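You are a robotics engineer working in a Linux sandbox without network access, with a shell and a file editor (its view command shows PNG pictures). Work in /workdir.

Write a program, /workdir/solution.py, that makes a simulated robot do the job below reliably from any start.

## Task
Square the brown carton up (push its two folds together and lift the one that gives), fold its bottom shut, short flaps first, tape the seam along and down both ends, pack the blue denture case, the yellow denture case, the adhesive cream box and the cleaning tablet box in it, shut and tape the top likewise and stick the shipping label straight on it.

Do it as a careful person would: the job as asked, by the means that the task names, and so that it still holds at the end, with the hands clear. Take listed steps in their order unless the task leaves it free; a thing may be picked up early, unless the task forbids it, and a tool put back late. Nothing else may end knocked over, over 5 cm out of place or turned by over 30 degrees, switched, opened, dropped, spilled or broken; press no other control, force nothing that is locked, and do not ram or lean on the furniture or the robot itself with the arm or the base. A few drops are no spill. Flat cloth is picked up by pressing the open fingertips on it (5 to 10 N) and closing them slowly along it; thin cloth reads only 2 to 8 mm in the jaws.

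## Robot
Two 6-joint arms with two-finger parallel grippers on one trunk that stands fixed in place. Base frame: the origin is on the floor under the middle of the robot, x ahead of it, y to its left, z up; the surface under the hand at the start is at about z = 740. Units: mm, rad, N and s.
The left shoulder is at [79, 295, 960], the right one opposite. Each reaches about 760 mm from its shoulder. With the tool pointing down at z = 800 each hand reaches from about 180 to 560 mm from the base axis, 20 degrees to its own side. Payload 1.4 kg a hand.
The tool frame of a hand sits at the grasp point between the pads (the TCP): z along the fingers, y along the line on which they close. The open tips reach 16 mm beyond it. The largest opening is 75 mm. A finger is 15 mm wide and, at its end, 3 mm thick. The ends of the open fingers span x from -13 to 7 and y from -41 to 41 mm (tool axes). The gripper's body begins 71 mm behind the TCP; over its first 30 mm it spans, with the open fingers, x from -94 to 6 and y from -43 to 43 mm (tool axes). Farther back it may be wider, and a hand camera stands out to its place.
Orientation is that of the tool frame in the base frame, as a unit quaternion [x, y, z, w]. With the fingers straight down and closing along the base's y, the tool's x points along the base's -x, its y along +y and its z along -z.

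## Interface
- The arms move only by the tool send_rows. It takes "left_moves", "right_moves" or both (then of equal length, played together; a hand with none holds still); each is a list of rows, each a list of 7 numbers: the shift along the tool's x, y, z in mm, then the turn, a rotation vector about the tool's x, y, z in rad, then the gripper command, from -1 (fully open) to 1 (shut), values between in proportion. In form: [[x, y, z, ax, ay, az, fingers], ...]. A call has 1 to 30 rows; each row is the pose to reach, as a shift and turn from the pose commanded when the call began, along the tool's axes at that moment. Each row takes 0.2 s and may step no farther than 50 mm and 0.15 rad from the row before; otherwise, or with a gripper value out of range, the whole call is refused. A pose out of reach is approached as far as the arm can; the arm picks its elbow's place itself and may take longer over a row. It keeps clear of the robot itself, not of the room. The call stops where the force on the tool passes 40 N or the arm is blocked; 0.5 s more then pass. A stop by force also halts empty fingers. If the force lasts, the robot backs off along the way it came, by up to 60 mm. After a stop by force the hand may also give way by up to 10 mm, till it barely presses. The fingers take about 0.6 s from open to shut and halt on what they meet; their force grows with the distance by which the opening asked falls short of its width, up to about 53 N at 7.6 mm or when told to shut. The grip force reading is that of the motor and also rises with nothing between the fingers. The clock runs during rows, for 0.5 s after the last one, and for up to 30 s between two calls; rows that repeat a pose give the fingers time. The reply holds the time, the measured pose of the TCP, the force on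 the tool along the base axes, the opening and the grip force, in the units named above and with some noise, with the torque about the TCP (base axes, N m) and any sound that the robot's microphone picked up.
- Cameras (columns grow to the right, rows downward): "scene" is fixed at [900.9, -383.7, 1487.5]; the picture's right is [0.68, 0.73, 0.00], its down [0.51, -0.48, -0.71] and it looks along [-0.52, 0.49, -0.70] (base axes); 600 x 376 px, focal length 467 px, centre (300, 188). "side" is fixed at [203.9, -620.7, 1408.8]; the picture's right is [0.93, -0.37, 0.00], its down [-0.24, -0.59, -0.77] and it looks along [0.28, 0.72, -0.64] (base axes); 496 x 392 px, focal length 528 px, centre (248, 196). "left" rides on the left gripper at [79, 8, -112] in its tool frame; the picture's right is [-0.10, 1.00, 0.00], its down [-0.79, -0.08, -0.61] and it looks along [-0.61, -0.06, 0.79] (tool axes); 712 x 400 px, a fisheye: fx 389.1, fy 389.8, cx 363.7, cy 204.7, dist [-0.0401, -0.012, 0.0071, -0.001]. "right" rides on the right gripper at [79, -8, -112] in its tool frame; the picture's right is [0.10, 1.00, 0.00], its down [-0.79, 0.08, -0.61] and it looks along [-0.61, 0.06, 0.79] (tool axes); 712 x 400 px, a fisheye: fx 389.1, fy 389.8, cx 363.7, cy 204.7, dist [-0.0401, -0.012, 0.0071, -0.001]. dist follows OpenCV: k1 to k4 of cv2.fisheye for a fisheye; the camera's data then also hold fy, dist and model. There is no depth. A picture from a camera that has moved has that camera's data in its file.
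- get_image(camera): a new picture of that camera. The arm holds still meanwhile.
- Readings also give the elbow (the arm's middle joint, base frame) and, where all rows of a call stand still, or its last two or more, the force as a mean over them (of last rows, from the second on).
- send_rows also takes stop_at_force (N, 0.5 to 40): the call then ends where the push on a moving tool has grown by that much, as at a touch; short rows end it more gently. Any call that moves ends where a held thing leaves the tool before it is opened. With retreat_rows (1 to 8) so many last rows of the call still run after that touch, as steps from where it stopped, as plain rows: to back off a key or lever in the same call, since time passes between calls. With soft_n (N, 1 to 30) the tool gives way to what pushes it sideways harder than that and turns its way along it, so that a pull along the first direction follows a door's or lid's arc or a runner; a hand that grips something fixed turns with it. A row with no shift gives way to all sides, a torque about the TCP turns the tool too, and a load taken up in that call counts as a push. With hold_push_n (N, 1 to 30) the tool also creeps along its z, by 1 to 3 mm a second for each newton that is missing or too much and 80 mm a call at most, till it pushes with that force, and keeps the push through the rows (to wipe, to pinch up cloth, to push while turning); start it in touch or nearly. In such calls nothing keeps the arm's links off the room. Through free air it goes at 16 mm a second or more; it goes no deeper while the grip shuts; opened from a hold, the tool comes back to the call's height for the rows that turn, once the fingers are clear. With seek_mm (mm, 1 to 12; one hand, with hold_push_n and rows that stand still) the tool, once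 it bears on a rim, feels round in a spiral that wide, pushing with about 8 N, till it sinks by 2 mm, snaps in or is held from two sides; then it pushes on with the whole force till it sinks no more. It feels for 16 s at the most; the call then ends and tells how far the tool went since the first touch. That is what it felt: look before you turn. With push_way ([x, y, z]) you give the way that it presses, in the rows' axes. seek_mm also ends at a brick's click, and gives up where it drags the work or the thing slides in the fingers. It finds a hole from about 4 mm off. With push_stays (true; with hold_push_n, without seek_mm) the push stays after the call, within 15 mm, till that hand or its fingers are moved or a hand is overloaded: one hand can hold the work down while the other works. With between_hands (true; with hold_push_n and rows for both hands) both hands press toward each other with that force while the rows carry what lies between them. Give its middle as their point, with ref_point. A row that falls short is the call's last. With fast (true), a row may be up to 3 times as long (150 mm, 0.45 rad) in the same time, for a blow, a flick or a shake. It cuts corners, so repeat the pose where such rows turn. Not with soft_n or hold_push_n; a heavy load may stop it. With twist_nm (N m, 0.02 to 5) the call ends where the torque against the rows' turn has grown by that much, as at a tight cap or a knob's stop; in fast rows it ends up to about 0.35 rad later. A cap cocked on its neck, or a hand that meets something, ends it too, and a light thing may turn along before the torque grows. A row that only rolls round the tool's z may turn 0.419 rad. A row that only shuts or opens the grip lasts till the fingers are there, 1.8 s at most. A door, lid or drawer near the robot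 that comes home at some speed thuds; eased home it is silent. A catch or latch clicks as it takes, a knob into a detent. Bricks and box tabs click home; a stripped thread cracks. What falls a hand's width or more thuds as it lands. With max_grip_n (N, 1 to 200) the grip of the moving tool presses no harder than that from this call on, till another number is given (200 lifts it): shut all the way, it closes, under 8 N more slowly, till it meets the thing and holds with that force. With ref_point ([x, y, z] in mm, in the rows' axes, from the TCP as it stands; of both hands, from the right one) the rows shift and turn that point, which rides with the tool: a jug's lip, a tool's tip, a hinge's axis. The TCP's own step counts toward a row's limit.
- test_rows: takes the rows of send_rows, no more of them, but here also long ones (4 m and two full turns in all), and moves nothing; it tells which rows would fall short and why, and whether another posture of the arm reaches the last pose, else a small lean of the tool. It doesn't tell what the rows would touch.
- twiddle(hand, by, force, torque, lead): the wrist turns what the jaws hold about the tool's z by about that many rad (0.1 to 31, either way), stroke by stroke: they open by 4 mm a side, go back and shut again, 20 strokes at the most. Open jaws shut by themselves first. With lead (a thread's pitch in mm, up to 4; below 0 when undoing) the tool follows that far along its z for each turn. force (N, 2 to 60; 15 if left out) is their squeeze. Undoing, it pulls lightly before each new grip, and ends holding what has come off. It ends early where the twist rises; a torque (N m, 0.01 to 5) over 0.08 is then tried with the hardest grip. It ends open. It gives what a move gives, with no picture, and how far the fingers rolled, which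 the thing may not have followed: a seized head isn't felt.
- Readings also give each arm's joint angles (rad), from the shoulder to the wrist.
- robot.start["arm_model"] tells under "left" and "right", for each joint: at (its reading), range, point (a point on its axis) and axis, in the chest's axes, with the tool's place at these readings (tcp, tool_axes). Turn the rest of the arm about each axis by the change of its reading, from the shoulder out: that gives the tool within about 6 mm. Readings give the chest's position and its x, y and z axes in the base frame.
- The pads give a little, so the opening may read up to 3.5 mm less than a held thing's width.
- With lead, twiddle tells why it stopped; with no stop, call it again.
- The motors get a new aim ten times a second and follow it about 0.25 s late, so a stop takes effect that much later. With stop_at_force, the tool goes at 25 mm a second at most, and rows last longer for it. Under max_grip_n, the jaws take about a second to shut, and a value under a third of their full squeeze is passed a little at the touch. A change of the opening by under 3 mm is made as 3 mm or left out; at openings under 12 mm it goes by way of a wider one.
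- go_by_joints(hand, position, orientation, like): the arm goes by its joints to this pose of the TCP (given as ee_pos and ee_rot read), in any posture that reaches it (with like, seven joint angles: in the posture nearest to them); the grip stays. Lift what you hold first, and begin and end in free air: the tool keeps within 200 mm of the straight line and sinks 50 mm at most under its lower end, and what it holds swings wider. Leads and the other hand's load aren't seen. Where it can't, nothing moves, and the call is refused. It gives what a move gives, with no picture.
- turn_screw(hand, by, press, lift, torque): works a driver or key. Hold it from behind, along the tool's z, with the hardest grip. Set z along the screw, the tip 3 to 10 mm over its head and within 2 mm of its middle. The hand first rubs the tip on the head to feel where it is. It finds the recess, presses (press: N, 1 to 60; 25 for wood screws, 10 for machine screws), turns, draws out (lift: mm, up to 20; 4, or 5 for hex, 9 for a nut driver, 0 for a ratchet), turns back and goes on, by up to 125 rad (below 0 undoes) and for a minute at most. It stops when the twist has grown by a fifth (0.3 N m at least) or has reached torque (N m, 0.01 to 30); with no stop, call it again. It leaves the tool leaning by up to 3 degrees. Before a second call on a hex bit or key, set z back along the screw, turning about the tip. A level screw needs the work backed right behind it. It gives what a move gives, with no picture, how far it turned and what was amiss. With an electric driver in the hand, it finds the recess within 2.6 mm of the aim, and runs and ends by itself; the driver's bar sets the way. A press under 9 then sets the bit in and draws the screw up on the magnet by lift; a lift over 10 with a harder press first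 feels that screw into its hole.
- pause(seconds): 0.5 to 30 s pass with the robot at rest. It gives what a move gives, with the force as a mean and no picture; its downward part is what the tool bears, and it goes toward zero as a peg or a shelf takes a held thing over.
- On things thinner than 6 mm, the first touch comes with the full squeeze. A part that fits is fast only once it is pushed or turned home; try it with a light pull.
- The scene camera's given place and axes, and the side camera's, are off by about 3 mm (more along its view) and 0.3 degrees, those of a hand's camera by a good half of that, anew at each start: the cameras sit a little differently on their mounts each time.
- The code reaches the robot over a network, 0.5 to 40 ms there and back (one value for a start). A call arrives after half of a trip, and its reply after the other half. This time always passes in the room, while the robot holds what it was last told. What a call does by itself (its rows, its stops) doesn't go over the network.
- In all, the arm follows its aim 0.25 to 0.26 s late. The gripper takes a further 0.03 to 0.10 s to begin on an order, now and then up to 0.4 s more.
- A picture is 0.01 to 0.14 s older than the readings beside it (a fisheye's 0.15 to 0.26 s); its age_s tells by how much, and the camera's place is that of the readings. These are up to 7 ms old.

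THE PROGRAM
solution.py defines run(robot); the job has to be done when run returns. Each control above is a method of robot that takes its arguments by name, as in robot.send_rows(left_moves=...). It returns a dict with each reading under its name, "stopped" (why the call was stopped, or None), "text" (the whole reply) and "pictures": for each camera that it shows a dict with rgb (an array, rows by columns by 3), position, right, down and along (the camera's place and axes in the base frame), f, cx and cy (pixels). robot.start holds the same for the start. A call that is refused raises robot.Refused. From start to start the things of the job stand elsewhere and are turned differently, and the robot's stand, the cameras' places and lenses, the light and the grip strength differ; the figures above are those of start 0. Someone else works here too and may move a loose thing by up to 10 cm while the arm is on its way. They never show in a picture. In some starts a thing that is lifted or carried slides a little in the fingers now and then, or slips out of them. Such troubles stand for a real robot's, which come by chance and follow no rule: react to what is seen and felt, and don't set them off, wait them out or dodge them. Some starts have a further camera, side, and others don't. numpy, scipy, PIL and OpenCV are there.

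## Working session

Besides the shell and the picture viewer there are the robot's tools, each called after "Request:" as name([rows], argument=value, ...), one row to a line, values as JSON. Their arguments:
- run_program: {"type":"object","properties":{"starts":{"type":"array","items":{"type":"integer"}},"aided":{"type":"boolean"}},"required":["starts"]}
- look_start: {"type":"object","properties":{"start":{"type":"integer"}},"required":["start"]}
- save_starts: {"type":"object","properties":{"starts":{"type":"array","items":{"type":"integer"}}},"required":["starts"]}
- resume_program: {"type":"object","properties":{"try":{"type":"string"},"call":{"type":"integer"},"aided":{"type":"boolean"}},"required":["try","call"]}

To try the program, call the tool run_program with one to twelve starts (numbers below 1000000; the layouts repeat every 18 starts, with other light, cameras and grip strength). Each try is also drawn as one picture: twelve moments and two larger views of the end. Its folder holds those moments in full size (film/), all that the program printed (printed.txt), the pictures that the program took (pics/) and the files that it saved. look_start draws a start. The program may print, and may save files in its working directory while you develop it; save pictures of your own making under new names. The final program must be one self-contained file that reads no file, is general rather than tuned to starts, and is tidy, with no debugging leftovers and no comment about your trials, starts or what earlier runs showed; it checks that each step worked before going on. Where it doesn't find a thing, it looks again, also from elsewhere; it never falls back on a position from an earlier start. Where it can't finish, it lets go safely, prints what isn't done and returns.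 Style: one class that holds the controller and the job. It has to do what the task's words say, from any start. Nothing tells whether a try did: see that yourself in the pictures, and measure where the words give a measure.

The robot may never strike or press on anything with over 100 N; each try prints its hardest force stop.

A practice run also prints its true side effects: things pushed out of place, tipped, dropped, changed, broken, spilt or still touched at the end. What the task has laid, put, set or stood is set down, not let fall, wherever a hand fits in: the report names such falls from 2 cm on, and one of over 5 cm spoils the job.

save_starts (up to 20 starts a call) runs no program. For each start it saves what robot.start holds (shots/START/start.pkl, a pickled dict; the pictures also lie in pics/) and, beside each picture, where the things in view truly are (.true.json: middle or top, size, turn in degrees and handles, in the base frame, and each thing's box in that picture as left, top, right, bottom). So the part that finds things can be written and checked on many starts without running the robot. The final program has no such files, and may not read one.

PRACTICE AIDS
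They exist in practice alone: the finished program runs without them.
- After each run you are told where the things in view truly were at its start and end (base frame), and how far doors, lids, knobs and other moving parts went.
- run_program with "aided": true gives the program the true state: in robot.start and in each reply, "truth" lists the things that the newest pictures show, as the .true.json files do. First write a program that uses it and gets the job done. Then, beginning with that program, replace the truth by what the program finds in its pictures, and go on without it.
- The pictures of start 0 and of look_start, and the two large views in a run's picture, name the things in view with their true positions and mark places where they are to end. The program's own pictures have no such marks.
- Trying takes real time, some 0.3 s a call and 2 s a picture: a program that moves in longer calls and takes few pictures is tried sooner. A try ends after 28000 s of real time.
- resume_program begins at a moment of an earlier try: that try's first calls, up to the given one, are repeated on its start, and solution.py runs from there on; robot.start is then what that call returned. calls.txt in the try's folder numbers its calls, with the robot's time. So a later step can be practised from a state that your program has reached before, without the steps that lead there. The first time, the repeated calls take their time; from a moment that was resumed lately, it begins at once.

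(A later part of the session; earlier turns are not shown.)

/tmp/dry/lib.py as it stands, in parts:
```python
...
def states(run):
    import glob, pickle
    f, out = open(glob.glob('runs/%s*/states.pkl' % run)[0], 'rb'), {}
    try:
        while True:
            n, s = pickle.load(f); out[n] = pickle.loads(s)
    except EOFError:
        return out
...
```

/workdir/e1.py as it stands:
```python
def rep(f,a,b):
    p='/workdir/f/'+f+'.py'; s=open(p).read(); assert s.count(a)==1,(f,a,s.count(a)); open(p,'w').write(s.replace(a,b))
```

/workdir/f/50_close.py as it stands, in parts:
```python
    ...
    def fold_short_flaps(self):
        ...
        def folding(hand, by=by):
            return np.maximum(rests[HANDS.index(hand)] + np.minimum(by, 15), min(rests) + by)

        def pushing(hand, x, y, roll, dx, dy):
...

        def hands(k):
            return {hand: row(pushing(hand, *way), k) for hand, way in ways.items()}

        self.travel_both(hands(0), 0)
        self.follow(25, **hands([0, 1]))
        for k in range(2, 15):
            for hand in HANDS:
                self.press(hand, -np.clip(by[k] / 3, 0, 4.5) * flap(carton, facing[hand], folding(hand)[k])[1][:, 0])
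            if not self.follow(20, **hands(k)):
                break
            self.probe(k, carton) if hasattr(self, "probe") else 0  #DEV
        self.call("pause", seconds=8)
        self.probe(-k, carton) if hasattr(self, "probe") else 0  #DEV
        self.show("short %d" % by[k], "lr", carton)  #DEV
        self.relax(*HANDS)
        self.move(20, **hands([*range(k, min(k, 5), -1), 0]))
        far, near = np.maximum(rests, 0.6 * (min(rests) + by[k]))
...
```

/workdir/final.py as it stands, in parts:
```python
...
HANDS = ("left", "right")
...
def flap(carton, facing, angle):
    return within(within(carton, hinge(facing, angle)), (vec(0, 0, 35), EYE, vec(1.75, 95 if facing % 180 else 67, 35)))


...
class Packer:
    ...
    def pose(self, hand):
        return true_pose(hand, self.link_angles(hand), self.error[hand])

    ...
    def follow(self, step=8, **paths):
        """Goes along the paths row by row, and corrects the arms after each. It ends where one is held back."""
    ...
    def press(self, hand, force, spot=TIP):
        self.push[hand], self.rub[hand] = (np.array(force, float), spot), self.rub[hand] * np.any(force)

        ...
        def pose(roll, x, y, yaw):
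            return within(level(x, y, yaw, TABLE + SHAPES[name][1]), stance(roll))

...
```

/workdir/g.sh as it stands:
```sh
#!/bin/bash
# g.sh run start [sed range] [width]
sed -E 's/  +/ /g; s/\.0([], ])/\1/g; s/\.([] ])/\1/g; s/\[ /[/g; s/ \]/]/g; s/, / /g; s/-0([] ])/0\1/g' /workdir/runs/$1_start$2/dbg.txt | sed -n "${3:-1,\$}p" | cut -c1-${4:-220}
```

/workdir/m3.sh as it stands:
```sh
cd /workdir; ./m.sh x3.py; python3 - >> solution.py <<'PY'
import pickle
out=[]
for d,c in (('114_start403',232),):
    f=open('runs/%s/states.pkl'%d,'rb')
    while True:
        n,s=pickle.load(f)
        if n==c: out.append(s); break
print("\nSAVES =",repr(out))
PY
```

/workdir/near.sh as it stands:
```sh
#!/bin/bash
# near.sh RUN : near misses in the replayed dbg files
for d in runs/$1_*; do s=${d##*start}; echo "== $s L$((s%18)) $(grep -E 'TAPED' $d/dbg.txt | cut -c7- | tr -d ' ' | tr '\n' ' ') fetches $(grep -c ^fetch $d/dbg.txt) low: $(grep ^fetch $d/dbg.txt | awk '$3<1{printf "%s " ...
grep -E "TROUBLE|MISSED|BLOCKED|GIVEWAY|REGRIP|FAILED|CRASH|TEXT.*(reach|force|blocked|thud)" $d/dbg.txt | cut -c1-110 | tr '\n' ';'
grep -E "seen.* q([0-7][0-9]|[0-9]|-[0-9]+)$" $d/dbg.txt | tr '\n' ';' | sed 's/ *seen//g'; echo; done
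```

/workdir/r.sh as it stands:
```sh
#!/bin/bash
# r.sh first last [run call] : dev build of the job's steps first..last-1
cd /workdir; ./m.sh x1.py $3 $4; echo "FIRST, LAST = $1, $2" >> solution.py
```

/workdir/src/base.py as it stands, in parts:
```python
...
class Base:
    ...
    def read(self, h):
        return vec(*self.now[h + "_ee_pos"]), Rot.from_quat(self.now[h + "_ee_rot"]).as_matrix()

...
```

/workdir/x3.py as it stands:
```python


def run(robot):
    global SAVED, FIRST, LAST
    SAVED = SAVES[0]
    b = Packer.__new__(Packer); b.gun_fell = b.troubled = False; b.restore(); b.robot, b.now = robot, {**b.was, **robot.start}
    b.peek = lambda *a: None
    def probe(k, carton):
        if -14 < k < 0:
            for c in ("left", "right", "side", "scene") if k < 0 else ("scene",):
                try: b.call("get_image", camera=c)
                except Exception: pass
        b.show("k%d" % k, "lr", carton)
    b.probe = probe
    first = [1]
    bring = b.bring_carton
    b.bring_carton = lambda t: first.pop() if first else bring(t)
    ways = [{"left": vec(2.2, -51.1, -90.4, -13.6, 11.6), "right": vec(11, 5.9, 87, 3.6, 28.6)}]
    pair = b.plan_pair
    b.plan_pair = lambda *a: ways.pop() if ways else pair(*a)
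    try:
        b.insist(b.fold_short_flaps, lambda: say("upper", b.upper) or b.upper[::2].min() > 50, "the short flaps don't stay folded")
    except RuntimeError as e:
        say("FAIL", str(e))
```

Request:
resume_program(try="114_start403", call=232, aided=true)

```text
start 403: the program ran to its end; ended at 417 s after 27 calls; force stops 0; side effects: none; picture: runs/116_start403/film.png
truly, at the start (base frame, mm): blue denture case middle [660.0, 177.0, 758.0], turned 103.0 degrees; brown carton inside top [397.0, 88.0, 813.0], turned -77.0 degrees; yellow denture case middle [657.0, -69.0, 758.0], turned -80.0 degrees; adhesive cream box middle [512.0, -220.0, 752.0], turned -176.0 degrees; cleaning tablet box middle [394.0, -278.0, 757.0], turned -178.0 degrees; shipping label middle [666.0, -229.0, 815.0], turned -113.0 degrees; brown carton back bottom flap middle [388.0, -58.0, 751.0], turned to 0.0 degrees (shut 90.0, open 0.0); brown carton back wall middle [470.0, -39.0, 751.0], turned to 178.0 degrees (shut 90.0, open 0.0); brown carton left bottom flap middle [355.0, 103.0, 748.0], turned to 0.0 degrees (shut 90.0, open 0.0); brown carton front bottom flap middle [357.0, 78.0, 742.0], turned to 0.0 degrees (shut 90.0, open 0.0); brown carton left wall middle [432.0, 122.0, 748.0], turned to 2.0 degrees (shut 90.0, open 0.0); brown carton right top flap middle [554.0, -45.0, 744.0], turned to -0.0 degrees (shut 90.0, open 0.0); brown carton back top flap middle [552.0, -20.0, 751.0], turned to 0.0 degrees (shut 90.0, open 0.0); brown carton left top flap middle [510.0, 140.0, 748.0], turned to 0.0 degrees (shut 90.0, open 0.0); brown carton front top flap middle [520.0, 116.0, 742.0], turned to 0.0 degrees (shut 90.0, open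 0.0); door lever middle [148.0, 471.0, 1021.0], turned to -0.0 degrees (shut 0.0, open 40.0)
truly, at the end (base frame, mm): brown carton middle [398.0, 20.0, 859.0], turned -159.0 degrees; blue denture case middle [660.0, 177.0, 758.0], turned 103.0 degrees; brown carton inside top [424.0, -47.0, 901.0], turned -159.0 degrees; yellow denture case middle [657.0, -69.0, 758.0], turned -80.0 degrees; adhesive cream box middle [512.0, -220.0, 752.0], turned -176.0 degrees; cleaning tablet box middle [394.0, -278.0, 757.0], turned -178.0 degrees; shipping label middle [666.0, -229.0, 815.0], turned -113.0 degrees; brown carton front bottom flap middle [395.0, 29.0, 942.0], turned to -15.4 degrees (shut 90.0, open 0.0); brown carton back bottom flap middle [447.0, -125.0, 942.0], turned to -15.3 degrees (shut 90.0, open 0.0); brown carton right bottom flap middle [364.0, -72.0, 911.0], turned to 77.6 degrees (shut 90.0, open 0.0); brown carton right wall middle [331.0, -83.0, 859.0], turned to 87.2 degrees (shut 90.0, open 0.0); brown carton back wall middle [444.0, -116.0, 859.0], turned to 92.8 degrees (shut 90.0, open 0.0); brown carton left bottom flap middle [479.0, -24.0, 913.0], turned to 74.2 degrees (shut 90.0, open 0.0); brown carton right top flap middle [331.0, -83.0, 779.0], turned to -0.0 degrees (shut 90.0, open 0.0); brown carton left wall middle [511.0, -13.0, 859.0], turned to 87.2 degrees (shut 90.0, open 0.0); brown carton back top flap middle [444.0, -116.0, 775.0], turned to 0.7 degrees (shut 90.0, open 0.0)
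truly, parts that move: brown carton back bottom flap turns from 90 (shut) to 0 (open) degrees: 0 at the start, -15.3 to 0 on the way, -15.3 at the end; brown carton back wall turns from 90 (shut) to 0 (open) degrees: 178 at the start, 92 to 178 on the way, 92.8 at the end; brown carton left bottom flap turns from 90 (shut) to 0 (open) degrees: 0 at the start, 0 to 124.5 on the way, 74.2 at the end; brown carton front bottom flap turns from 90 (shut) to 0 (open) degrees: 0 at the start, -15.4 to 0 on the way, -15.4 at the end; brown carton left wall turns from 90 (shut) to 0 (open) degrees: 2 at the start, 2 to 88 on the way, 87.2 at the end; brown carton right top flap turns from 90 (shut) to 0 (open) degrees: -0 at the start, -0 to -0 on the way, -0 at the end; brown carton back top flap turns from 90 (shut) to 0 (open) degrees: 0 at the start, -0.3 to 0.7 on the way, 0.7 at the end; brown carton left top flap turns from 90 (shut) to 0 (open) degrees: 0 at the start, 0 to 0 on the way, -0 at the end
```

```bash
cd /workdir; ./g.sh 116 403 | sed 's/bbf=-1[0-9] Fbf=-1[0-9] //'; ls runs/116_start403/pics | grep png | tr '\n' ' '
```

```text
upper [0.3 -15 1.6 -15]
STAGE 232 364s the short flaps don't stay folded
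station [441.4 -38.5 23.6 4.9] 51.7
 [35 34.3 34.2 35] 0 [0]
238 k2 lw=88 [423 -49 901] -157 t90 |l [118 4 86] e [2 4 -7] 1 F [0 0 1] |r [-118 -1 91] e [-3 -1 -3] 1 F [0 0 1]
239 k3 lw=87 [423 -49 901] -157 t90 |l [106 -1 97] e [1 -1 1] 0 F [0 0 1] |r [-105 0 96] e [1 0 0] 0 F [0 0 1]
240 k4 lbf=5 lw=84 rbf=5 [427 -46 901] -156 t90 |l [98 1 96] e [3 1 -1] 1 F [-2 0 1] |r [-96 0 97] e [-1 0 1] 0 F [1 0 0]
241 k5 lbf=14 lw=84 rbf=16 [426 -46 901] -157 t90 |l [86 0 95] e [1 0 0] 0 F [-4 0 0] |r [-86 0 95] e [-2 0 0] 0 F [4 0 -1]
242 k6 lbf=18 lw=84 rbf=23 [426 -46 901] -157 t90 |l [84 1 95] e [9 1 3] 2 F [-5 0 -2] |r [-80 0 92] e [-6 0 1] 1 F [4 0 -2]
243 k7 lbf=23 lw=84 rbf=36 [427 -47 901] -157 t90 |l [80 0 92] e [14 0 6] 3 F [-5 -1 -3] |r [-70 -2 86] e [-4 -2 0] 1 F [4 0 -2]
244 k8 lbf=35 lw=84 rbf=48 [426 -47 901] -157 t90 |l [72 -1 86] e [14 -1 8] 3 F [-5 -1 -4] |r [-62 -2 80] e [-4 -2 1] 1 F [4 1 -3]
245 k9 lbf=51 lw=84 rbf=62 [426 -47 901] -157 t90 |l [63 1 78] e [10 1 8] 2 F [-4 0 -3] |r [-55 -3 71] e [-2 -3 1] 1 F [3 1 -4]
246 k10 lbf=67 lw=84 rbf=76 [426 -47 901] -157 t90 |l [57 2 68] e [8 2 8] 2 F [-4 -1 -4] |r [-51 -3 61] e [-2 -3 0] 1 F [2 1 -4]
247 k11 lbf=84 lw=87 rbf=85 [423 -46 901] -159 t90 |l [54 1 56] e [7 1 5] 1 F [-3 -1 -4] |r [-50 1 54] e [-3 1 3] 1 F [3 1 -5]
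248 k12 lbf=98 lw=87 rbf=104 [423 -46 901] -159 t90 |l [39 1 44] e [-8 1 3] 1 F [-1 0 -2] |r [-50 3 41] e [-3 3 -1] 1 F [1 1 -4]
249 k13 lbf=113 lw=87 rbf=114 [423 -47 901] -159 t90 |l [35 2 27] e [-14 2 -5] 3 F [1 0 -1] |r [-47 2 31] e [2 2 -1] 1 F [-1 0 -3]
250 k14 lbf=124 lw=87 rbf=128 [424 -47 901] -159 t90 |l [46 2 18] e [-7 2 -5] 2 F [2 0 -1] |r [-53 2 20] e [0 2 -3] 1 F [-1 0 -4]
251 k-14 lbf=124 lw=87 rbf=129 [424 -47 901] -159 t90 |l [46 2 18] e [-7 2 -5] 2 F [2 0 -1] |r [-53 2 20] e [0 2 -3] 1 F [-1 0 -4]
251 short 121 lbf=124 lw=87 rbf=129 [424 -47 901] -159 t90 |l [46 2 18] e [-7 2 -5] 2 F [2 0 -1] |r [-53 2 20] e [0 2 -3] 1 F [-1 0 -4]
 seen 259 carton q90 [421 -48 859] 21 err [-1 3 0] [0 0 0] shear -2.8 +0 flaps [74 -15 78 -15] [-2 0 1 1]
upper [72.6 -15.3 79 -14.2]
268_side.png 294_left.png 295_right.png 296_scene.png 297_side.png 
```

```bash
cd /workdir; python3 - <<'E'
exec(open('/workdir/e1.py').read())
rep('50_close','''                self.press(hand, -np.clip(by[k] / 3, 0, 4.5) * flap(carton, facing[hand], folding(hand)[k])[1][:, 0])
''','''                inward = -flap(carton, facing[hand], folding(hand)[k])[1][:, 0]
                trailing = (self.goal[hand][0] - self.pose(hand)[0]) @ inward
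                self.press(hand, (np.clip(by[k] / 3, 0, 4.5) + np.clip((trailing - 10) / 6, 0, 2)) * inward)
''')
s=open('x3.py').read()
s=s.replace("    try:\n        b.insist","""    follow, log = b.follow, []
    def crippled(step=8, **p):
        if step == 20 and len(p) == 2 and len(log) < STOP - 1:
            log.append((p["left"], b.push["left"])); p["left"], b.push["left"] = log[min(len(log) - 1, 5)]
            return follow(step, **p) and len(log) < STOP - 1
        return follow(step, **p)
    b.follow = crippled
    try:
        b.insist""")+"STOP = 9\n"
s=s.replace("if -14 < k < 0:","if 0:")
open('x3.py','w').write(s)
E
./m3.sh
```

```text
(no output)
```

Request:
resume_program(try="114_start403", call=232, aided=true)

```text
start 403: the program ran to its end; ended at 502 s after 69 calls; force stops 0; side effects: none; picture: runs/117_start403/film.png
truly, at the start (base frame, mm): blue denture case middle [660.0, 177.0, 758.0], turned 103.0 degrees; brown carton inside top [397.0, 88.0, 813.0], turned -77.0 degrees; yellow denture case middle [657.0, -69.0, 758.0], turned -80.0 degrees; adhesive cream box middle [512.0, -220.0, 752.0], turned -176.0 degrees; cleaning tablet box middle [394.0, -278.0, 757.0], turned -178.0 degrees; shipping label middle [666.0, -229.0, 815.0], turned -113.0 degrees; brown carton back bottom flap middle [388.0, -58.0, 751.0], turned to 0.0 degrees (shut 90.0, open 0.0); brown carton back wall middle [470.0, -39.0, 751.0], turned to 178.0 degrees (shut 90.0, open 0.0); brown carton left bottom flap middle [355.0, 103.0, 748.0], turned to 0.0 degrees (shut 90.0, open 0.0); brown carton front bottom flap middle [357.0, 78.0, 742.0], turned to 0.0 degrees (shut 90.0, open 0.0); brown carton left wall middle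 [432.0, 122.0, 748.0], turned to 2.0 degrees (shut 90.0, open 0.0); brown carton right top flap middle [554.0, -45.0, 744.0], turned to -0.0 degrees (shut 90.0, open 0.0); brown carton back top flap middle [552.0, -20.0, 751.0], turned to 0.0 degrees (shut 90.0, open 0.0); brown carton left top flap middle [510.0, 140.0, 748.0], turned to 0.0 degrees (shut 90.0, open 0.0); brown carton front top flap middle [520.0, 116.0, 742.0], turned to 0.0 degrees (shut 90.0, open 0.0); door lever middle [148.0, 471.0, 1021.0], turned to -0.0 degrees (shut 0.0, open 40.0)
truly, at the end (base frame, mm): brown carton middle [403.0, 18.0, 859.0], turned -158.0 degrees; blue denture case middle [660.0, 177.0, 758.0], turned 103.0 degrees; brown carton inside top [430.0, -49.0, 901.0], turned -158.0 degrees; yellow denture case middle [657.0, -69.0, 758.0], turned -80.0 degrees; adhesive cream box middle [512.0, -220.0, 752.0], turned -176.0 degrees; cleaning tablet box middle [394.0, -278.0, 757.0], turned -178.0 degrees; shipping label middle [666.0, -229.0, 815.0], turned -113.0 degrees; brown carton front bottom flap middle [400.0, 26.0, 942.0], turned to -14.2 degrees (shut 90.0, open 0.0); brown carton back bottom flap middle [454.0, -126.0, 942.0], turned to -15.1 degrees (shut 90.0, open 0.0); brown carton right bottom flap middle [369.0, -75.0, 914.0], turned to 72.1 degrees (shut 90.0, open 0.0); brown carton right wall middle [337.0, -86.0, 859.0], turned to 87.2 degrees (shut 90.0, open 0.0); brown carton back wall middle [450.0, -118.0, 859.0], turned to 92.8 degrees (shut 90.0, open 0.0); brown carton left bottom flap middle [484.0, -25.0, 913.0], turned to 74.3 degrees (shut 90.0, open 0.0); brown carton left wall middle [517.0, -14.0, 859.0], turned to 87.2 degrees (shut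 90.0, open 0.0); brown carton right top flap middle [337.0, -86.0, 779.0], turned to -0.0 degrees (shut 90.0, open 0.0); brown carton front top flap middle [403.0, 18.0, 775.0], turned to -0.9 degrees (shut 90.0, open 0.0)
truly, parts that move: brown carton back bottom flap turns from 90 (shut) to 0 (open) degrees: 0 at the start, -15.1 to 0 on the way, -15.1 at the end; brown carton back wall turns from 90 (shut) to 0 (open) degrees: 178 at the start, 89.9 to 178 on the way, 92.8 at the end; brown carton left bottom flap turns from 90 (shut) to 0 (open) degrees: 0 at the start, 0 to 124.4 on the way, 74.3 at the end; brown carton front bottom flap turns from 90 (shut) to 0 (open) degrees: 0 at the start, -15.4 to 0 on the way, -14.2 at the end; brown carton left wall turns from 90 (shut) to 0 (open) degrees: 2 at the start, 2 to 90.1 on the way, 87.2 at the end; brown carton right top flap turns from 90 (shut) to 0 (open) degrees: -0 at the start, -0 to -0 on the way, -0 at the end; brown carton back top flap turns from 90 (shut) to 0 (open) degrees: 0 at the start, -0.3 to 1.1 on the way, 1 at the end; brown carton left top flap turns from 90 (shut) to 0 (open) degrees: 0 at the start, 0 to 0 on the way, -0 at the end
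```

```bash
cd /workdir; ./g.sh 117 403 | sed 's/bbf=-1[0-9] Fbf=-1[0-9] //'
```

```text
upper [0.3 -15 1.6 -15]
STAGE 232 364s the short flaps don't stay folded
station [441.4 -38.5 23.6 4.9] 51.7
 [35 34.3 34.2 35] 0 [0]
238 k2 lw=88 [423 -49 901] -157 t90 |l [119 6 85] e [3 6 -8] 1 F [0 0 1] |r [-118 -1 91] e [-2 -1 -2] 0 F [0 0 1]
239 k3 lw=87 [423 -49 901] -157 t90 |l [105 -1 97] e [0 -1 1] 0 F [0 1 1] |r [-105 0 96] e [1 0 0] 0 F [-1 0 1]
240 k4 lbf=5 lw=85 rbf=5 [425 -48 901] -157 t90 |l [96 0 97] e [1 0 1] 0 F [-1 0 1] |r [-96 -1 97] e [-1 -1 0] 1 F [1 0 0]
241 k5 lbf=15 lw=84 rbf=17 [426 -46 901] -157 t90 |l [85 3 94] e [1 3 -1] 0 F [-4 0 0] |r [-86 -1 95] e [-1 -1 0] 1 F [4 0 -1]
242 k6 lbf=17 lw=84 rbf=25 [426 -47 901] -157 t90 |l [84 1 94] e [9 1 3] 1 F [-5 -1 -2] |r [-79 -2 92] e [-4 -2 0] 1 F [4 0 -1]
243 k7 lbf=23 lw=84 rbf=37 [426 -47 901] -157 t90 |l [79 0 92] e [13 0 6] 3 F [-5 -1 -3] |r [-69 -2 86] e [-3 -2 0] 1 F [4 1 -2]
244 k8 lbf=24 lw=85 rbf=48 [426 -47 901] -157 t90 |l [78 0 92] e [12 0 6] 3 F [-5 0 -2] |r [-62 -2 80] e [-4 -2 1] 2 F [4 1 -3]
246 k-9 lbf=25 lw=85 rbf=62 [425 -48 901] -157 t90 |l [77 0 91] e [11 0 5] 3 F [-5 0 -1] |r [-56 -3 71] e [-4 -3 1] 1 F [3 1 -4]
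246 short 62 lbf=25 lw=85 rbf=62 [425 -48 901] -157 t90 |l [77 0 91] e [11 0 5] 3 F [-5 0 -1] |r [-56 -3 71] e [-4 -3 1] 1 F [3 1 -4]
 seen 254 carton q94 [410 -54 859] 24 err [0 4 0] [0 0 0] shear 0.1 +1 flaps [14 -15 35 -15] [-2 1 6 0]
upper [12 -14.2 41.6 -15]
STAGE 254 412s the short flaps don't stay folded
station [441.4 -38.5 23.6 4.9] 51.7
 [35 34.3 34.2 35] 0 [0]
STAGE 254 412s the carton doesn't get to its place
set [441.4 -38.5 23.6] left 24.3
260 gripped lbf=13 lw=89 rbf=35 [410 -54 901] -156 t90 |l [379 22 940] e [0 -1 -2] 0 F [0 0 1]
263 set lbf=13 lw=81 rbf=35 [440 -43 901] -157 t90 |l [410 33 940] e [-1 -1 -2] 0 F [0 1 1]
 seen 272 carton q91 [430 -47 859] 24 err [0 4 0] [0 0 0] shear -8.8 +0 flaps [14 -14 35 -15] [-1 -1 12 1]
pair left [6.2 -37.1 -121 5.2 30] 9.5
pair right [50.8 32.8 108.2 -26.8 -5.3] -15.8
pair left [5.1 -40.2 -120.9 -6.9 18.2] 9.2
pair right [19.3 5.5 141.2 -6.4 21.1] 2.6
279 k2 lbf=13 lw=81 rbf=35 [440 -43 901] -156 t90 |l [109 2 96] e [4 2 -1] 0 F [0 0 0] |r [-72 1 97] e [2 1 4] 1 F [-1 0 1]
280 k3 lbf=14 lw=81 rbf=40 [439 -44 901] -157 t90 |l [96 2 93] e [1 2 -4] 0 F [0 0 1] |r [-67 -1 88] e [-2 -1 0] 0 F [-1 0 1]
281 k4 lbf=19 lw=81 rbf=47 [440 -44 901] -157 t90 |l [89 0 95] e [4 0 -1] 1 F [-1 0 0] |r [-61 -3 83] e [-3 -3 2] 1 F [1 0 0]
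282 k5 lbf=30 lw=84 rbf=65 [429 -48 901] -156 t90 |l [69 2 90] e [-7 2 -2] 2 F [-3 0 0] |r [-58 -1 69] e [-6 -1 -4] 2 F [2 0 -1]
283 k6 lbf=35 lw=84 rbf=69 [430 -48 901] -156 t90 |l [66 2 87] e [-2 2 0] 1 F [-4 0 -1] |r [-56 -1 66] e [-5 -1 -5] 2 F [2 0 -3]
284 k7 lbf=42 lw=85 rbf=70 [429 -48 901] -157 t90 |l [61 2 83] e [0 2 2] 0 F [-3 -1 -2] |r [-56 -2 65] e [-4 -2 -5] 2 F [3 1 -2]
285 k8 lbf=45 lw=85 rbf=71 [429 -48 901] -157 t90 |l [59 0 82] e [4 0 8] 2 F [-3 -1 -4] |r [-54 -1 66] e [-2 -1 -4] 2 F [3 1 -2]
286 k9 lbf=60 lw=85 rbf=74 [430 -49 901] -157 t90 |l [51 0 71] e [1 0 5] 1 F [-2 -1 -3] |r [-52 -2 63] e [-1 -2 -3] 1 F [3 1 -2]
287 k10 lbf=72 lw=85 rbf=79 [429 -48 901] -157 t90 |l [48 0 63] e [0 0 6] 1 F [0 -1 -4] |r [-48 1 58] e [-1 1 1] 1 F [3 1 -4]
288 k11 lbf=86 lw=87 rbf=88 [430 -48 901] -158 t90 |l [49 -2 53] e [2 -2 4] 1 F [0 -1 -4] |r [-46 3 50] e [1 3 1] 0 F [2 0 -3]
289 k12 lbf=99 lw=87 rbf=98 [430 -49 901] -158 t90 |l [47 -3 43] e [0 -3 4] 1 F [1 -1 -4] |r [-45 2 40] e [2 2 1] 1 F [0 0 -3]
290 k13 lbf=112 lw=87 rbf=107 [430 -49 901] -158 t90 |l [51 -3 35] e [1 -3 4] 1 F [2 -1 -4] |r [-47 3 33] e [3 3 2] 0 F [0 0 -4]
291 k14 lbf=124 lw=87 rbf=121 [430 -49 901] -158 t90 |l [55 -2 27] e [2 -2 4] 1 F [2 0 -3] |r [-52 3 22] e [2 3 -1] 0 F [-2 -1 -3]
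292 k-14 lbf=124 lw=87 rbf=121 [430 -49 901] -158 t90 |l [54 -3 28] e [1 -3 5] 1 F [2 0 -4] |r [-52 3 22] e [2 3 -1] 0 F [-2 -1 -3]
292 short 108 lbf=124 lw=87 rbf=121 [430 -49 901] -158 t90 |l [54 -3 28] e [1 -3 5] 1 F [2 0 -4] |r [-52 3 22] e [2 3 -1] 0 F [-2 -1 -3]
 seen 301 carton q90 [427 -50 859] 22 err [0 4 0] [0 0 0] shear -2.8 +1 flaps [74 -14 72 -15] [-2 2 6 1]
upper [72.6 -12.1 77.6 -14]
```

```bash
cd /workdir; python3 - <<'E'
exec(open('/workdir/e1.py').read())
rep('50_close','''            return np.maximum(rests[HANDS.index(hand)] + np.minimum(by, 15), min(rests) + by)
''','''            return by + (out < 60) * np.maximum(rests[HANDS.index(hand)] - (by - 15).clip(0), min(rests))
''')
E
sed -i 's/^STOP = 9/STOP = 14/' x3.py
./r.sh 0 11; cat > t_x.py <<'E'
from lib import *
import glob,re
out=[]
for d in sorted(glob.glob('runs/1[01][0-9]_*')):
    try: txt=open(d+'/dbg.txt').read(); St=states(d[5:])
    except Exception: continue
    for n in re.findall(r'\n(\d+) short 121',txt):
        if int(n)-3 in St: out.append((d[-3:],int(n),*St[int(n)-3]['upper'][::2].round()))
a=np.array([o[2:] for o in out]); print(len(a),a.min(0),a.max(0),a.std(0)); print([o for o in out if max(o[2:])>6])
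E
python3 t_x.py; ./m3.sh
```

```text
113 [-5. -2.] [16. 73.] [1.9 6.9]
[('403', 567, np.float64(16.0), np.float64(73.0))]
```

Request:
resume_program(try="114_start403", call=232, aided=true)

```text
start 403: the program ran to its end; ended at 514 s after 77 calls; force stops 0; side effects: none; picture: runs/118_start403/film.png
truly, at the start (base frame, mm): blue denture case middle [660.0, 177.0, 758.0], turned 103.0 degrees; brown carton inside top [397.0, 88.0, 813.0], turned -77.0 degrees; yellow denture case middle [657.0, -69.0, 758.0], turned -80.0 degrees; adhesive cream box middle [512.0, -220.0, 752.0], turned -176.0 degrees; cleaning tablet box middle [394.0, -278.0, 757.0], turned -178.0 degrees; shipping label middle [666.0, -229.0, 815.0], turned -113.0 degrees; brown carton back bottom flap middle [388.0, -58.0, 751.0], turned to 0.0 degrees (shut 90.0, open 0.0); brown carton back wall middle [470.0, -39.0, 751.0], turned to 178.0 degrees (shut 90.0, open 0.0); brown carton left bottom flap middle [355.0, 103.0, 748.0], turned to 0.0 degrees (shut 90.0, open 0.0); brown carton front bottom flap middle [357.0, 78.0, 742.0], turned to 0.0 degrees (shut 90.0, open 0.0); brown carton left wall middle [432.0, 122.0, 748.0], turned to 2.0 degrees (shut 90.0, open 0.0); brown carton right top flap middle [554.0, -45.0, 744.0], turned to -0.0 degrees (shut 90.0, open 0.0); brown carton back top flap middle [552.0, -20.0, 751.0], turned to 0.0 degrees (shut 90.0, open 0.0); brown carton left top flap middle [510.0, 140.0, 748.0], turned to 0.0 degrees (shut 90.0, open 0.0); brown carton front top flap middle [520.0, 116.0, 742.0], turned to 0.0 degrees (shut 90.0, open 0.0); door lever middle [148.0, 471.0, 1021.0], turned to -0.0 degrees (shut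 0.0, open 40.0)
truly, at the end (base frame, mm): brown carton middle [395.0, 12.0, 859.0], turned -158.0 degrees; blue denture case middle [660.0, 177.0, 758.0], turned 103.0 degrees; brown carton inside top [423.0, -55.0, 901.0], turned -158.0 degrees; yellow denture case middle [657.0, -69.0, 758.0], turned -80.0 degrees; adhesive cream box middle [512.0, -220.0, 752.0], turned -176.0 degrees; cleaning tablet box middle [394.0, -278.0, 757.0], turned -178.0 degrees; shipping label middle [666.0, -229.0, 815.0], turned -113.0 degrees; brown carton front bottom flap middle [392.0, 20.0, 942.0], turned to -14.7 degrees (shut 90.0, open 0.0); brown carton back bottom flap middle [448.0, -133.0, 941.0], turned to -17.0 degrees (shut 90.0, open 0.0); brown carton right bottom flap middle [362.0, -81.0, 915.0], turned to 71.4 degrees (shut 90.0, open 0.0); brown carton right wall middle [330.0, -93.0, 859.0], turned to 87.2 degrees (shut 90.0, open 0.0); brown carton back wall middle [444.0, -124.0, 859.0], turned to 92.8 degrees (shut 90.0, open 0.0); brown carton left bottom flap middle [476.0, -31.0, 911.0], turned to 77.4 degrees (shut 90.0, open 0.0); brown carton left wall middle [509.0, -19.0, 859.0], turned to 87.2 degrees (shut 90.0, open 0.0); brown carton right top flap middle [330.0, -93.0, 779.0], turned to -0.0 degrees (shut 90.0, open 0.0); brown carton back top flap middle [444.0, -123.0, 775.0], turned to 1.3 degrees (shut 90.0, open 0.0)
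truly, parts that move: brown carton back bottom flap turns from 90 (shut) to 0 (open) degrees: 0 at the start, -20.8 to 0 on the way, -17 at the end; brown carton back wall turns from 90 (shut) to 0 (open) degrees: 178 at the start, 88.8 to 178 on the way, 92.8 at the end; brown carton left bottom flap turns from 90 (shut) to 0 (open) degrees: 0 at the start, 0 to 129.4 on the way, 77.4 at the end; brown carton front bottom flap turns from 90 (shut) to 0 (open) degrees: 0 at the start, -15.4 to 0 on the way, -14.7 at the end; brown carton left wall turns from 90 (shut) to 0 (open) degrees: 2 at the start, 2 to 91.2 on the way, 87.2 at the end; brown carton right top flap turns from 90 (shut) to 0 (open) degrees: -0 at the start, -0 to -0 on the way, -0 at the end; brown carton back top flap turns from 90 (shut) to 0 (open) degrees: 0 at the start, -0.3 to 1.9 on the way, 1.3 at the end; brown carton left top flap turns from 90 (shut) to 0 (open) degrees: 0 at the start, 0 to 0 on the way, -0 at the end
```

```bash
cd /workdir; ./g.sh 118 403 | sed 's/bbf=-1[0-9] Fbf=-1[0-9] //' | tail -n +12
```

```text
245 k9 lbf=25 lw=85 rbf=60 [427 -48 901] -158 t90 |l [78 -1 94] e [12 -1 8] 3 F [-5 0 -3] |r [-55 -2 72] e [-3 -2 2] 1 F [3 1 -5]
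246 k10 lbf=26 lw=88 rbf=77 [420 -49 901] -158 t90 |l [73 1 93] e [8 1 7] 2 F [-4 0 -3] |r [-54 0 60] e [-5 0 -1] 1 F [2 0 -4]
247 k11 lbf=26 lw=88 rbf=92 [420 -49 901] -158 t90 |l [73 0 94] e [7 0 8] 2 F [-4 0 -3] |r [-52 0 49] e [-5 0 -2] 1 F [2 0 -4]
248 k12 lbf=22 lw=88 rbf=106 [415 -51 901] -158 t90 |l [73 1 94] e [7 1 8] 2 F [-4 0 -3] |r [-54 0 37] e [-7 0 -4] 2 F [1 0 -4]
249 k13 lbf=13 lw=89 rbf=99 [388 -61 901] -157 t90 |l [55 2 89] e [-11 2 3] 2 F [-2 1 0] |r [-51 -2 28] e [-2 -2 -3] 1 F [0 1 -3]
251 k-14 bbf=-20 Fbf=-15 lbf=13 lw=89 rbf=94 [386 -61 901] -156 t90 |l [55 2 87] e [-11 2 2] 2 F [-1 0 0] |r [-47 -4 31] e [6 -4 8] 2 F [1 2 -6]
251 short 121 bbf=-20 Fbf=-15 lbf=13 lw=89 rbf=94 [386 -61 901] -156 t90 |l [55 2 87] e [-11 2 2] 2 F [-1 0 0] |r [-47 -4 31] e [6 -4 8] 2 F [1 2 -6]
 seen 259 carton q91 [367 -71 859] 23 err [2 5 0] [0 0 0] shear 0.6 +3 flaps [11 -15 54 -17] [1 1 24 0]
upper [12.8 -14.2 78.5 -16.9]
STAGE 259 418s the short flaps don't stay folded
station [441.4 -38.5 23.6 4.9] 51.7
 [35 34.3 34.2 35] 0 [0]
STAGE 259 418s the carton doesn't get to its place
set [441.4 -38.5 23.6] left 24.3
265 gripped lbf=11 lw=90 rbf=54 [367 -71 901] -157 t90 |l [339 7 942] e [0 0 0] 0 F [0 0 0]
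268 set lbf=11 lw=79 rbf=54 [435 -47 902] -157 t90 |l [409 32 942] e [-2 -2 0] 1 F [1 1 0]
 seen 277 carton q90 [423 -51 859] 23 err [1 5 0] [0 0 0] shear -10.3 +2 flaps [11 -15 54 -17] [0 0 18 0]
pair left [3.7 -41.3 -123.5 -2.5 24.6] 8.9
pair right [42.6 28 134.6 -23.6 1.5] -2.3
pair left [8.2 -35.1 -119.5 -11.8 12.4] 9.9
pair right [35.4 24.3 144.3 -24.4 4.1] 5.6
287 k2 lbf=11 lw=79 rbf=54 [436 -47 901] -157 t90 |l [106 0 95] e [0 0 -1] 1 F [0 0 0] |r [-55 0 79] e [0 0 0] 0 F [0 0 0]
288 k3 lbf=13 lw=79 rbf=62 [437 -45 901] -156 t90 |l [98 2 97] e [2 2 0] 0 F [0 0 1] |r [-49 1 72] e [0 1 1] 0 F [0 0 -1]
289 k4 lbf=19 lw=81 rbf=69 [436 -46 901] -157 t90 |l [91 0 97] e [5 0 2] 1 F [-1 0 0] |r [-44 1 67] e [2 1 5] 1 F [2 0 -3]
290 k5 lbf=28 lw=87 rbf=93 [422 -55 901] -157 t90 |l [71 -2 95] e [-6 -2 2] 1 F [-3 0 -2] |r [-50 2 45] e [-6 2 -7] 2 F [1 -1 -3]
291 k6 bbf=-17 btf=1 Fbf=-14 lbf=33 lw=87 rbf=96 [422 -56 901] -157 t90 |l [65 -3 91] e [-3 -3 3] 1 F [-3 0 -3] |r [-50 1 43] e [-6 1 -7] 2 F [2 -1 -4]
292 k7 bbf=-17 btf=1 Fbf=-14 lbf=39 lw=87 rbf=96 [422 -56 901] -157 t90 |l [62 -2 87] e [1 -2 5] 1 F [-2 0 -4] |r [-50 1 43] e [-5 1 -7] 2 F [1 -1 -3]
293 k8 bbf=-17 btf=1 Fbf=-14 lbf=45 lw=87 rbf=96 [422 -56 901] -157 t90 |l [61 -1 80] e [6 -1 5] 1 F [-2 0 -5] |r [-49 -2 43] e [-4 -2 -7] 1 F [1 -1 -2]
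294 k9 bbf=-17 btf=1 Fbf=-14 lbf=56 lw=87 rbf=95 [422 -56 901] -157 t90 |l [55 -1 73] e [4 -1 6] 1 F [-1 0 -5] |r [-48 -2 43] e [-2 -2 -7] 1 F [0 -1 -2]
295 k10 bbf=-17 btf=1 Fbf=-14 lbf=62 lw=87 rbf=94 [422 -56 901] -157 t90 |l [52 -1 68] e [4 -1 10] 1 F [0 0 -6] |r [-47 -3 44] e [-1 -3 -6] 1 F [0 -1 -2]
296 k11 lbf=83 lw=87 rbf=94 [422 -56 901] -157 t90 |l [47 -1 55] e [0 -1 6] 1 F [0 0 -5] |r [-47 -3 43] e [0 -3 -5] 1 F [1 0 -2]
297 k12 lbf=99 lw=87 rbf=101 [422 -56 901] -157 t90 |l [51 1 45] e [4 1 5] 1 F [1 0 -5] |r [-47 -2 37] e [0 -2 -2] 1 F [2 0 -4]
298 k13 lbf=112 lw=87 rbf=110 [422 -55 901] -157 t90 |l [51 1 36] e [2 1 5] 1 F [1 0 -4] |r [-50 -2 29] e [0 -2 -2] 1 F [1 1 -4]
299 k14 lbf=129 lw=87 rbf=119 [422 -55 901] -157 t90 |l [52 4 23] e [-1 4 0] 1 F [2 0 -3] |r [-53 1 21] e [0 1 -2] 0 F [-1 0 -3]
300 k-14 lbf=129 lw=87 rbf=119 [422 -55 901] -157 t90 |l [52 4 23] e [-1 4 0] 1 F [2 0 -3] |r [-53 -1 21] e [0 -1 -2] 0 F [-1 0 -4]
300 short 109 lbf=129 lw=87 rbf=119 [422 -55 901] -157 t90 |l [52 4 23] e [-1 4 0] 1 F [2 0 -3] |r [-53 -1 21] e [0 -1 -2] 0 F [-1 0 -4]
 seen 309 carton q91 [420 -56 859] 23 err [0 4 0] [0 0 0] shear -2.8 +1 flaps [77 -15 71 -17] [-5 1 6 2]
upper [72.6 -13.4 77.7 -15.4]
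```

```bash
cd /workdir
./final.sh; diff src/final_110.py final.py | grep "^>" | cut -c3-; grep -n -i "#DEV\|say(\|truth\|pickle\|open(\|start [0-9]\|trial\|debug" final.py; export OMP_NUM_THREADS=1; (for s in 396 398 399; do python3 replay.py src/dev_114.py runs/114_start$s; done) & (for s in 401 402 404; do python3 replay.py src/dev_114.py runs/114_start$s; done); wait; ./near.sh 114 | grep -v "^BLOCKED 245" | cut -c1-250; ./r.sh 0 11; python3 t_ends.py 114_start39 114_start400 114_start401 114_start402 114_start404 114_start405 114_start406 114_start407
```

```text
  2308  14401 119197 final.py
unused __init__
never loaded __init__
rest 2029 {'_arm', '_slant'}
rest 2043 {'_arm'}
rest 2058 {'_tilt'}
longest [119, 119, 120, 120, 120, 120, 120, 120, 120, 120] 0 0
# The rolls at which a fallen gun may stand, each with the roll from which it tips on toward its proper side.
TIPPING = {0: 0, -90: -30, 90: 30, -180: -105}
# For each of those rolls: the gun's slope on the table, and how much higher it is than on its side.
STANCES = {0: (0, 0), -30: (8, 20), -90: (21, 21), -105: (18, 27), -180: (0, -2), 30: (0, 26), 90: (6, 15)}
def stance(roll):
    slope, higher = STANCES[roll]
    return higher * EZ, turn(EY, -slope) @ turn(EX, roll)


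def roll_of(pose):
    """The roll about its x, to the nearest quarter turn."""
    return wrap(90 * round(heading(pose[1][2, [2, 1]]) / 90))


def gun_grip(facing, roll=0):
    """The jaws round the gun's handle from above, with the hand's camera toward the roller (1) or away from it (-1).
    The camera leans away from a raised roller."""
    handle = vec(-54, -16.5, 0), turn(EX, -roll) if facing > 0 else stance(roll)[1].T
    return within(handle, (vec(10 * facing, 0, -4 - 3 * facing), frame(-EZ, -facing * EY)))
def leans(pose):
    return pose[1][2, 2] < cos(20)


def shape(name, pose, roll=0):
    """The boxes that bear the thing's colour. A gun that has rolled shows its hub on either face."""
    return [within(pose, (middle * (1, 1, cos(roll)), *box)) for middle, *box in SHAPES[name][0]]
        self.gun_home, self.gun_fell, self.troubled, self.higher, self.heard = None, False, False, 1, ""
                self.check_gun_held()
        """Notes where a loose thing lies; tells whether it is seen. A box is also tried crosswise, and a fallen gun
        in each stance."""
        def pose(roll, x, y, yaw):
            return within(level(x, y, yaw, TABLE + SHAPES[name][1]), stance(roll))

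        def model(roll):
            return lambda *place: shape(name, pose(roll, *place), roll)

        known, spans = self.at.get(name, self.bench), (15, 15, 60 if name in GOODS else 20)
        roll, known = roll_of(known) * (name == "gun"), placing(known)
        first, quality = self.best_fit(name, model(roll), [known], spans, views)
        x, y, yaw = first
        for other in [0] if name in GOODS else TIPPING if name == "gun" and self.gun_fell else ():
            place, better = self.fit(name, model(other), first + 90 * (name in GOODS) * EZ, (25, 25, 20), views)
                (x, y, yaw), roll, quality = place, other, better
            self.put(name, pose(roll, x, y, known[2] + wrap(yaw - known[2], 360 if name == "gun" else 180)))
        """A hand to each flap, so that their pushes cancel: a flap that is ahead waits for the other.
        They go well past level, as the card springs back."""
        rests = self.upper[::2] * (self.upper[::2] > 8)
        by, out = np.r_[-20, -32, np.linspace(-20, 121 - min(rests), 13)], np.r_[92, 62, np.linspace(53, 47, 13)]

        def folding(hand, by=by):
            return by + (out < 60) * np.maximum(rests[HANDS.index(hand)] - (by - 15).clip(0), min(rests))
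            return tool_at(on_flap(carton, facing[hand], folding(hand), 0, out), axes)
            flaps = [flap(carton, facing[either], folding(either, by.clip(-5))) for either in HANDS]
        for k in range(2, 15):
                inward = -flap(carton, facing[hand], folding(hand)[k])[1][:, 0]
                trailing = (self.goal[hand][0] - self.pose(hand)[0]) @ inward
                self.press(hand, (np.clip(by[k] / 3, 0, 4.5) + np.clip((trailing - 10) / 6, 0, 2)) * inward)
        far, near = np.maximum(rests, 0.6 * (min(rests) + by[k]))
        self.put_carton(carton, (far, self.upper[1], near, self.upper[3]))
    def gun_reach(self, gun, *facings, roll=0):
        grips = joined(*(withdrawn(within(gun, gun_grip(facing, roll)), vec(0, 70)) for facing in facings))
    def take_gun(self, facing, roll=0):
            if self.gun_reach(self.at["gun"], facing, roll=roll) < -18:
            return "left", 55, withdrawn(within(self.at["gun"], gun_grip(facing, roll)), vec(70, 30, 0))
            self.gun_home = self.gun_home or self.at["gun"]
            self.hold("left", "gun", shifted(inverse(gun_grip(facing, roll)), high))
    def check_gun_held(self):
        """Notes a fall from a height. Lost just over the table, the gun lies as it did and is simply taken again."""
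        if self.held["left"] == "gun" and not self.grips("left") and self.pose("left")[0][2] > TABLE + 105:
            self.hold("left", None)
            self.gun_fell = True
            raise RuntimeError("the tape gun has left the jaws")

        self.check_gun_held()
    def right_gun(self):
        """Finds the fallen gun and tips it over until it lies on its proper side. Gives the easier way to take it."""
        def tipped(*where):
            return within(within(self.bench, level(*where, SHAPES["gun"][1])), stance(TIPPING[roll]))

        def score(*where):
            gun, room = tipped(*where), self.room()
            arm = self.spheres("left", withdrawn(self.holding("left", gun), vec(0, 70)), 65, laden=False)
            laid = spheres_at(gun, GUN_SPHERES)
            return least(self.gaps(arm, room, table=TABLE - 20).min(-1), clearance(laid, room) - 25,
                         self.on_bench(laid) - 25)

        self.seek("gun")
        for _ in range(4):
            self.seek("gun")
            roll = roll_of(self.at["gun"])
            facing = max((-1, 1), key=lambda facing: self.gun_reach(self.at["gun"], facing, roll=roll))
            if not roll:
                return facing
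            self.take_gun(facing, roll)
            where, _ = search(score, (-110, 130), (0, 340), (-180, 180))
            self.make_way("left", self.holding("left", tipped(*where)))
            self.lay("left", tipped(*where))
        raise RuntimeError("the tape gun doesn't lie on its side")

        if self.gun_home is None or self.gun_fell or self.gun_reach(self.at["gun"], 1) < -4:
            self.take_gun(self.right_gun() if self.gun_fell else -1)
            self.gun_fell = False
        if self.gun_fell:
            self.ready_gun()
                self.check_gun_held()
                if self.behind("left") > 40:
        return self.plan_taking(name, boxes if leans(self.at[name]) else self.room(name), NEAT_GRIP, rest, *bounds)
        """Takes a box into the carton, anew if it leans in there, or to a better place.
        Tells whether it was let go in the carton."""
        if packing := leans(self.at[name]):
            _, hand, opening, taking, setting, laid = self.plan_packing(name)
            self.make_way(hand, taking)
            self.travel(hand, row(taking, 0), opening)
        else:
            hand, taking, setting, laid, packing = self.approach(name, lambda: self.plan_box(name, needed))
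        """Where a box best shows in the carton, in the carton's axes, and how well. The upper box, which is in plain
        view, is also tried leaning on a wall."""
        carton, (*slot, under, yaw, _) = self.at["carton"], SLOTS[name]

        def pose(x, y, yaw, pitch=0):
            return resting(vec(x, y, under), turn(EZ, yaw) @ turn(EY, pitch), GOODS[name] / 2)

        def flat(*place):
            return shape(name, within(carton, pose(*place)))

        def propped(*place):
            return [within(within(carton, pose(*place)), HULLS[name][0])]

        place, quality = self.fit(name, flat, (*slot, yaw), (45, 35, 40), views, walls(carton))
        for pitch in (-40, 40) if quality < SEEN and under > -40 else ():
            guess = vec(*slot, yaw) - 0.6 * pitch * turn(EZ, yaw)[:, 0]
            other, better = self.fit(name, propped, (*guess, pitch), (20, 20, 15, 15), views, walls(carton))
            if better > max(SEEN, quality + 0.1):
                place, quality = other, better
            if leans(pose):
                self.put(name, within(self.at["carton"], pose))
            elif packed or quality > SEEN:
                if self.troubled and "carton" in self.at:
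                    self.spot_carton(self.look())  # before an arm moves, as flaps may have sprung up
                self.troubled = False
                self.troubled = True
114_start401 same 1060 calls, worst 0 left 0
114_start396 same 1091 calls, worst 0 left 0
114_start402 same 1068 calls, worst 0 left 0
114_start398 same 1005 calls, worst 0 left 0
114_start404 same 1086 calls, worst 0 left 0
114_start399 same 1078 calls, worst 0 left 0
== 396 L0 rrr/rr/rrrrrrrr/rr/S rrr/rr/rrrrrrrr/rr/S,rrS  fetches 2 low: 

== 397 L1 rrr/rr/rrrrrrrr/rr/S rrr/rr/rrrrrrrr/rr/S,rS  fetches 2 low: 
 550 yellow q63;
== 398 L2 rrr/rrr/rrrrrrrr/rr/S rrr/rr/rrrrrrrr/rr/S  fetches 0 low: 

== 399 L3 rrr/rrr/rrrrrrrr/rr/S rrr/rrr/rrrrrrrr/rr/S,rrS  fetches 1 low: -7.5 
 563 yellow q46;
== 400 L4 rrr/rrr/rrrrrrrr/rr/S rrr/rr/rrrrrrrr/rr/S,rS  fetches 3 low: -0.9 
 750 carton q78;
== 401 L5 rrr/rrr/rrrrrrrr/rr/S r/S,rr/rrr/rrr/rrrrrrrr/rr/S,rS  fetches 0 low: 

== 402 L6 rrr/rrr/rrrrrrrr/rr/S rrr/rrr/rrrrrrrr/rr/S,rrS  fetches 0 low: 

== 403 L7  fetches 0 low: 
== 404 L8 rrr/rr/rrrrrrrr/rr/S rrr/rr/rrrrrrrr/rr/S,rS  fetches 0 low: 
GIVEWAY 792 132.0;GIVEWAY 794 135.4;STAGE 795 1180s TROUBLE the left arm is stopped on its way;GIVEWAY 807 30.4;
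== 405 L9 rrr/rrr/rrrrrrr/rr/S rrr/rr/rrrrrrrr/rr/S,rrS  fetches 3 low: 

== 406 L10 rrr/rrr/rrrrrrrr/rr/S rr/rrr/rrr/Srr/S,rS rrr/rr/rrrrrrrr/rr/S,rS  fetches 1 low: 
BLOCKED 831 25.4; 621 yellow q43; 664 yellow q71;
== 407 L11 rrr/rrr/rrrrrrrr/rr/S rrr/rrr/rrrrrrrr/rr/S,rrS  fetches 2 low: 
 581 yellow q65;
```

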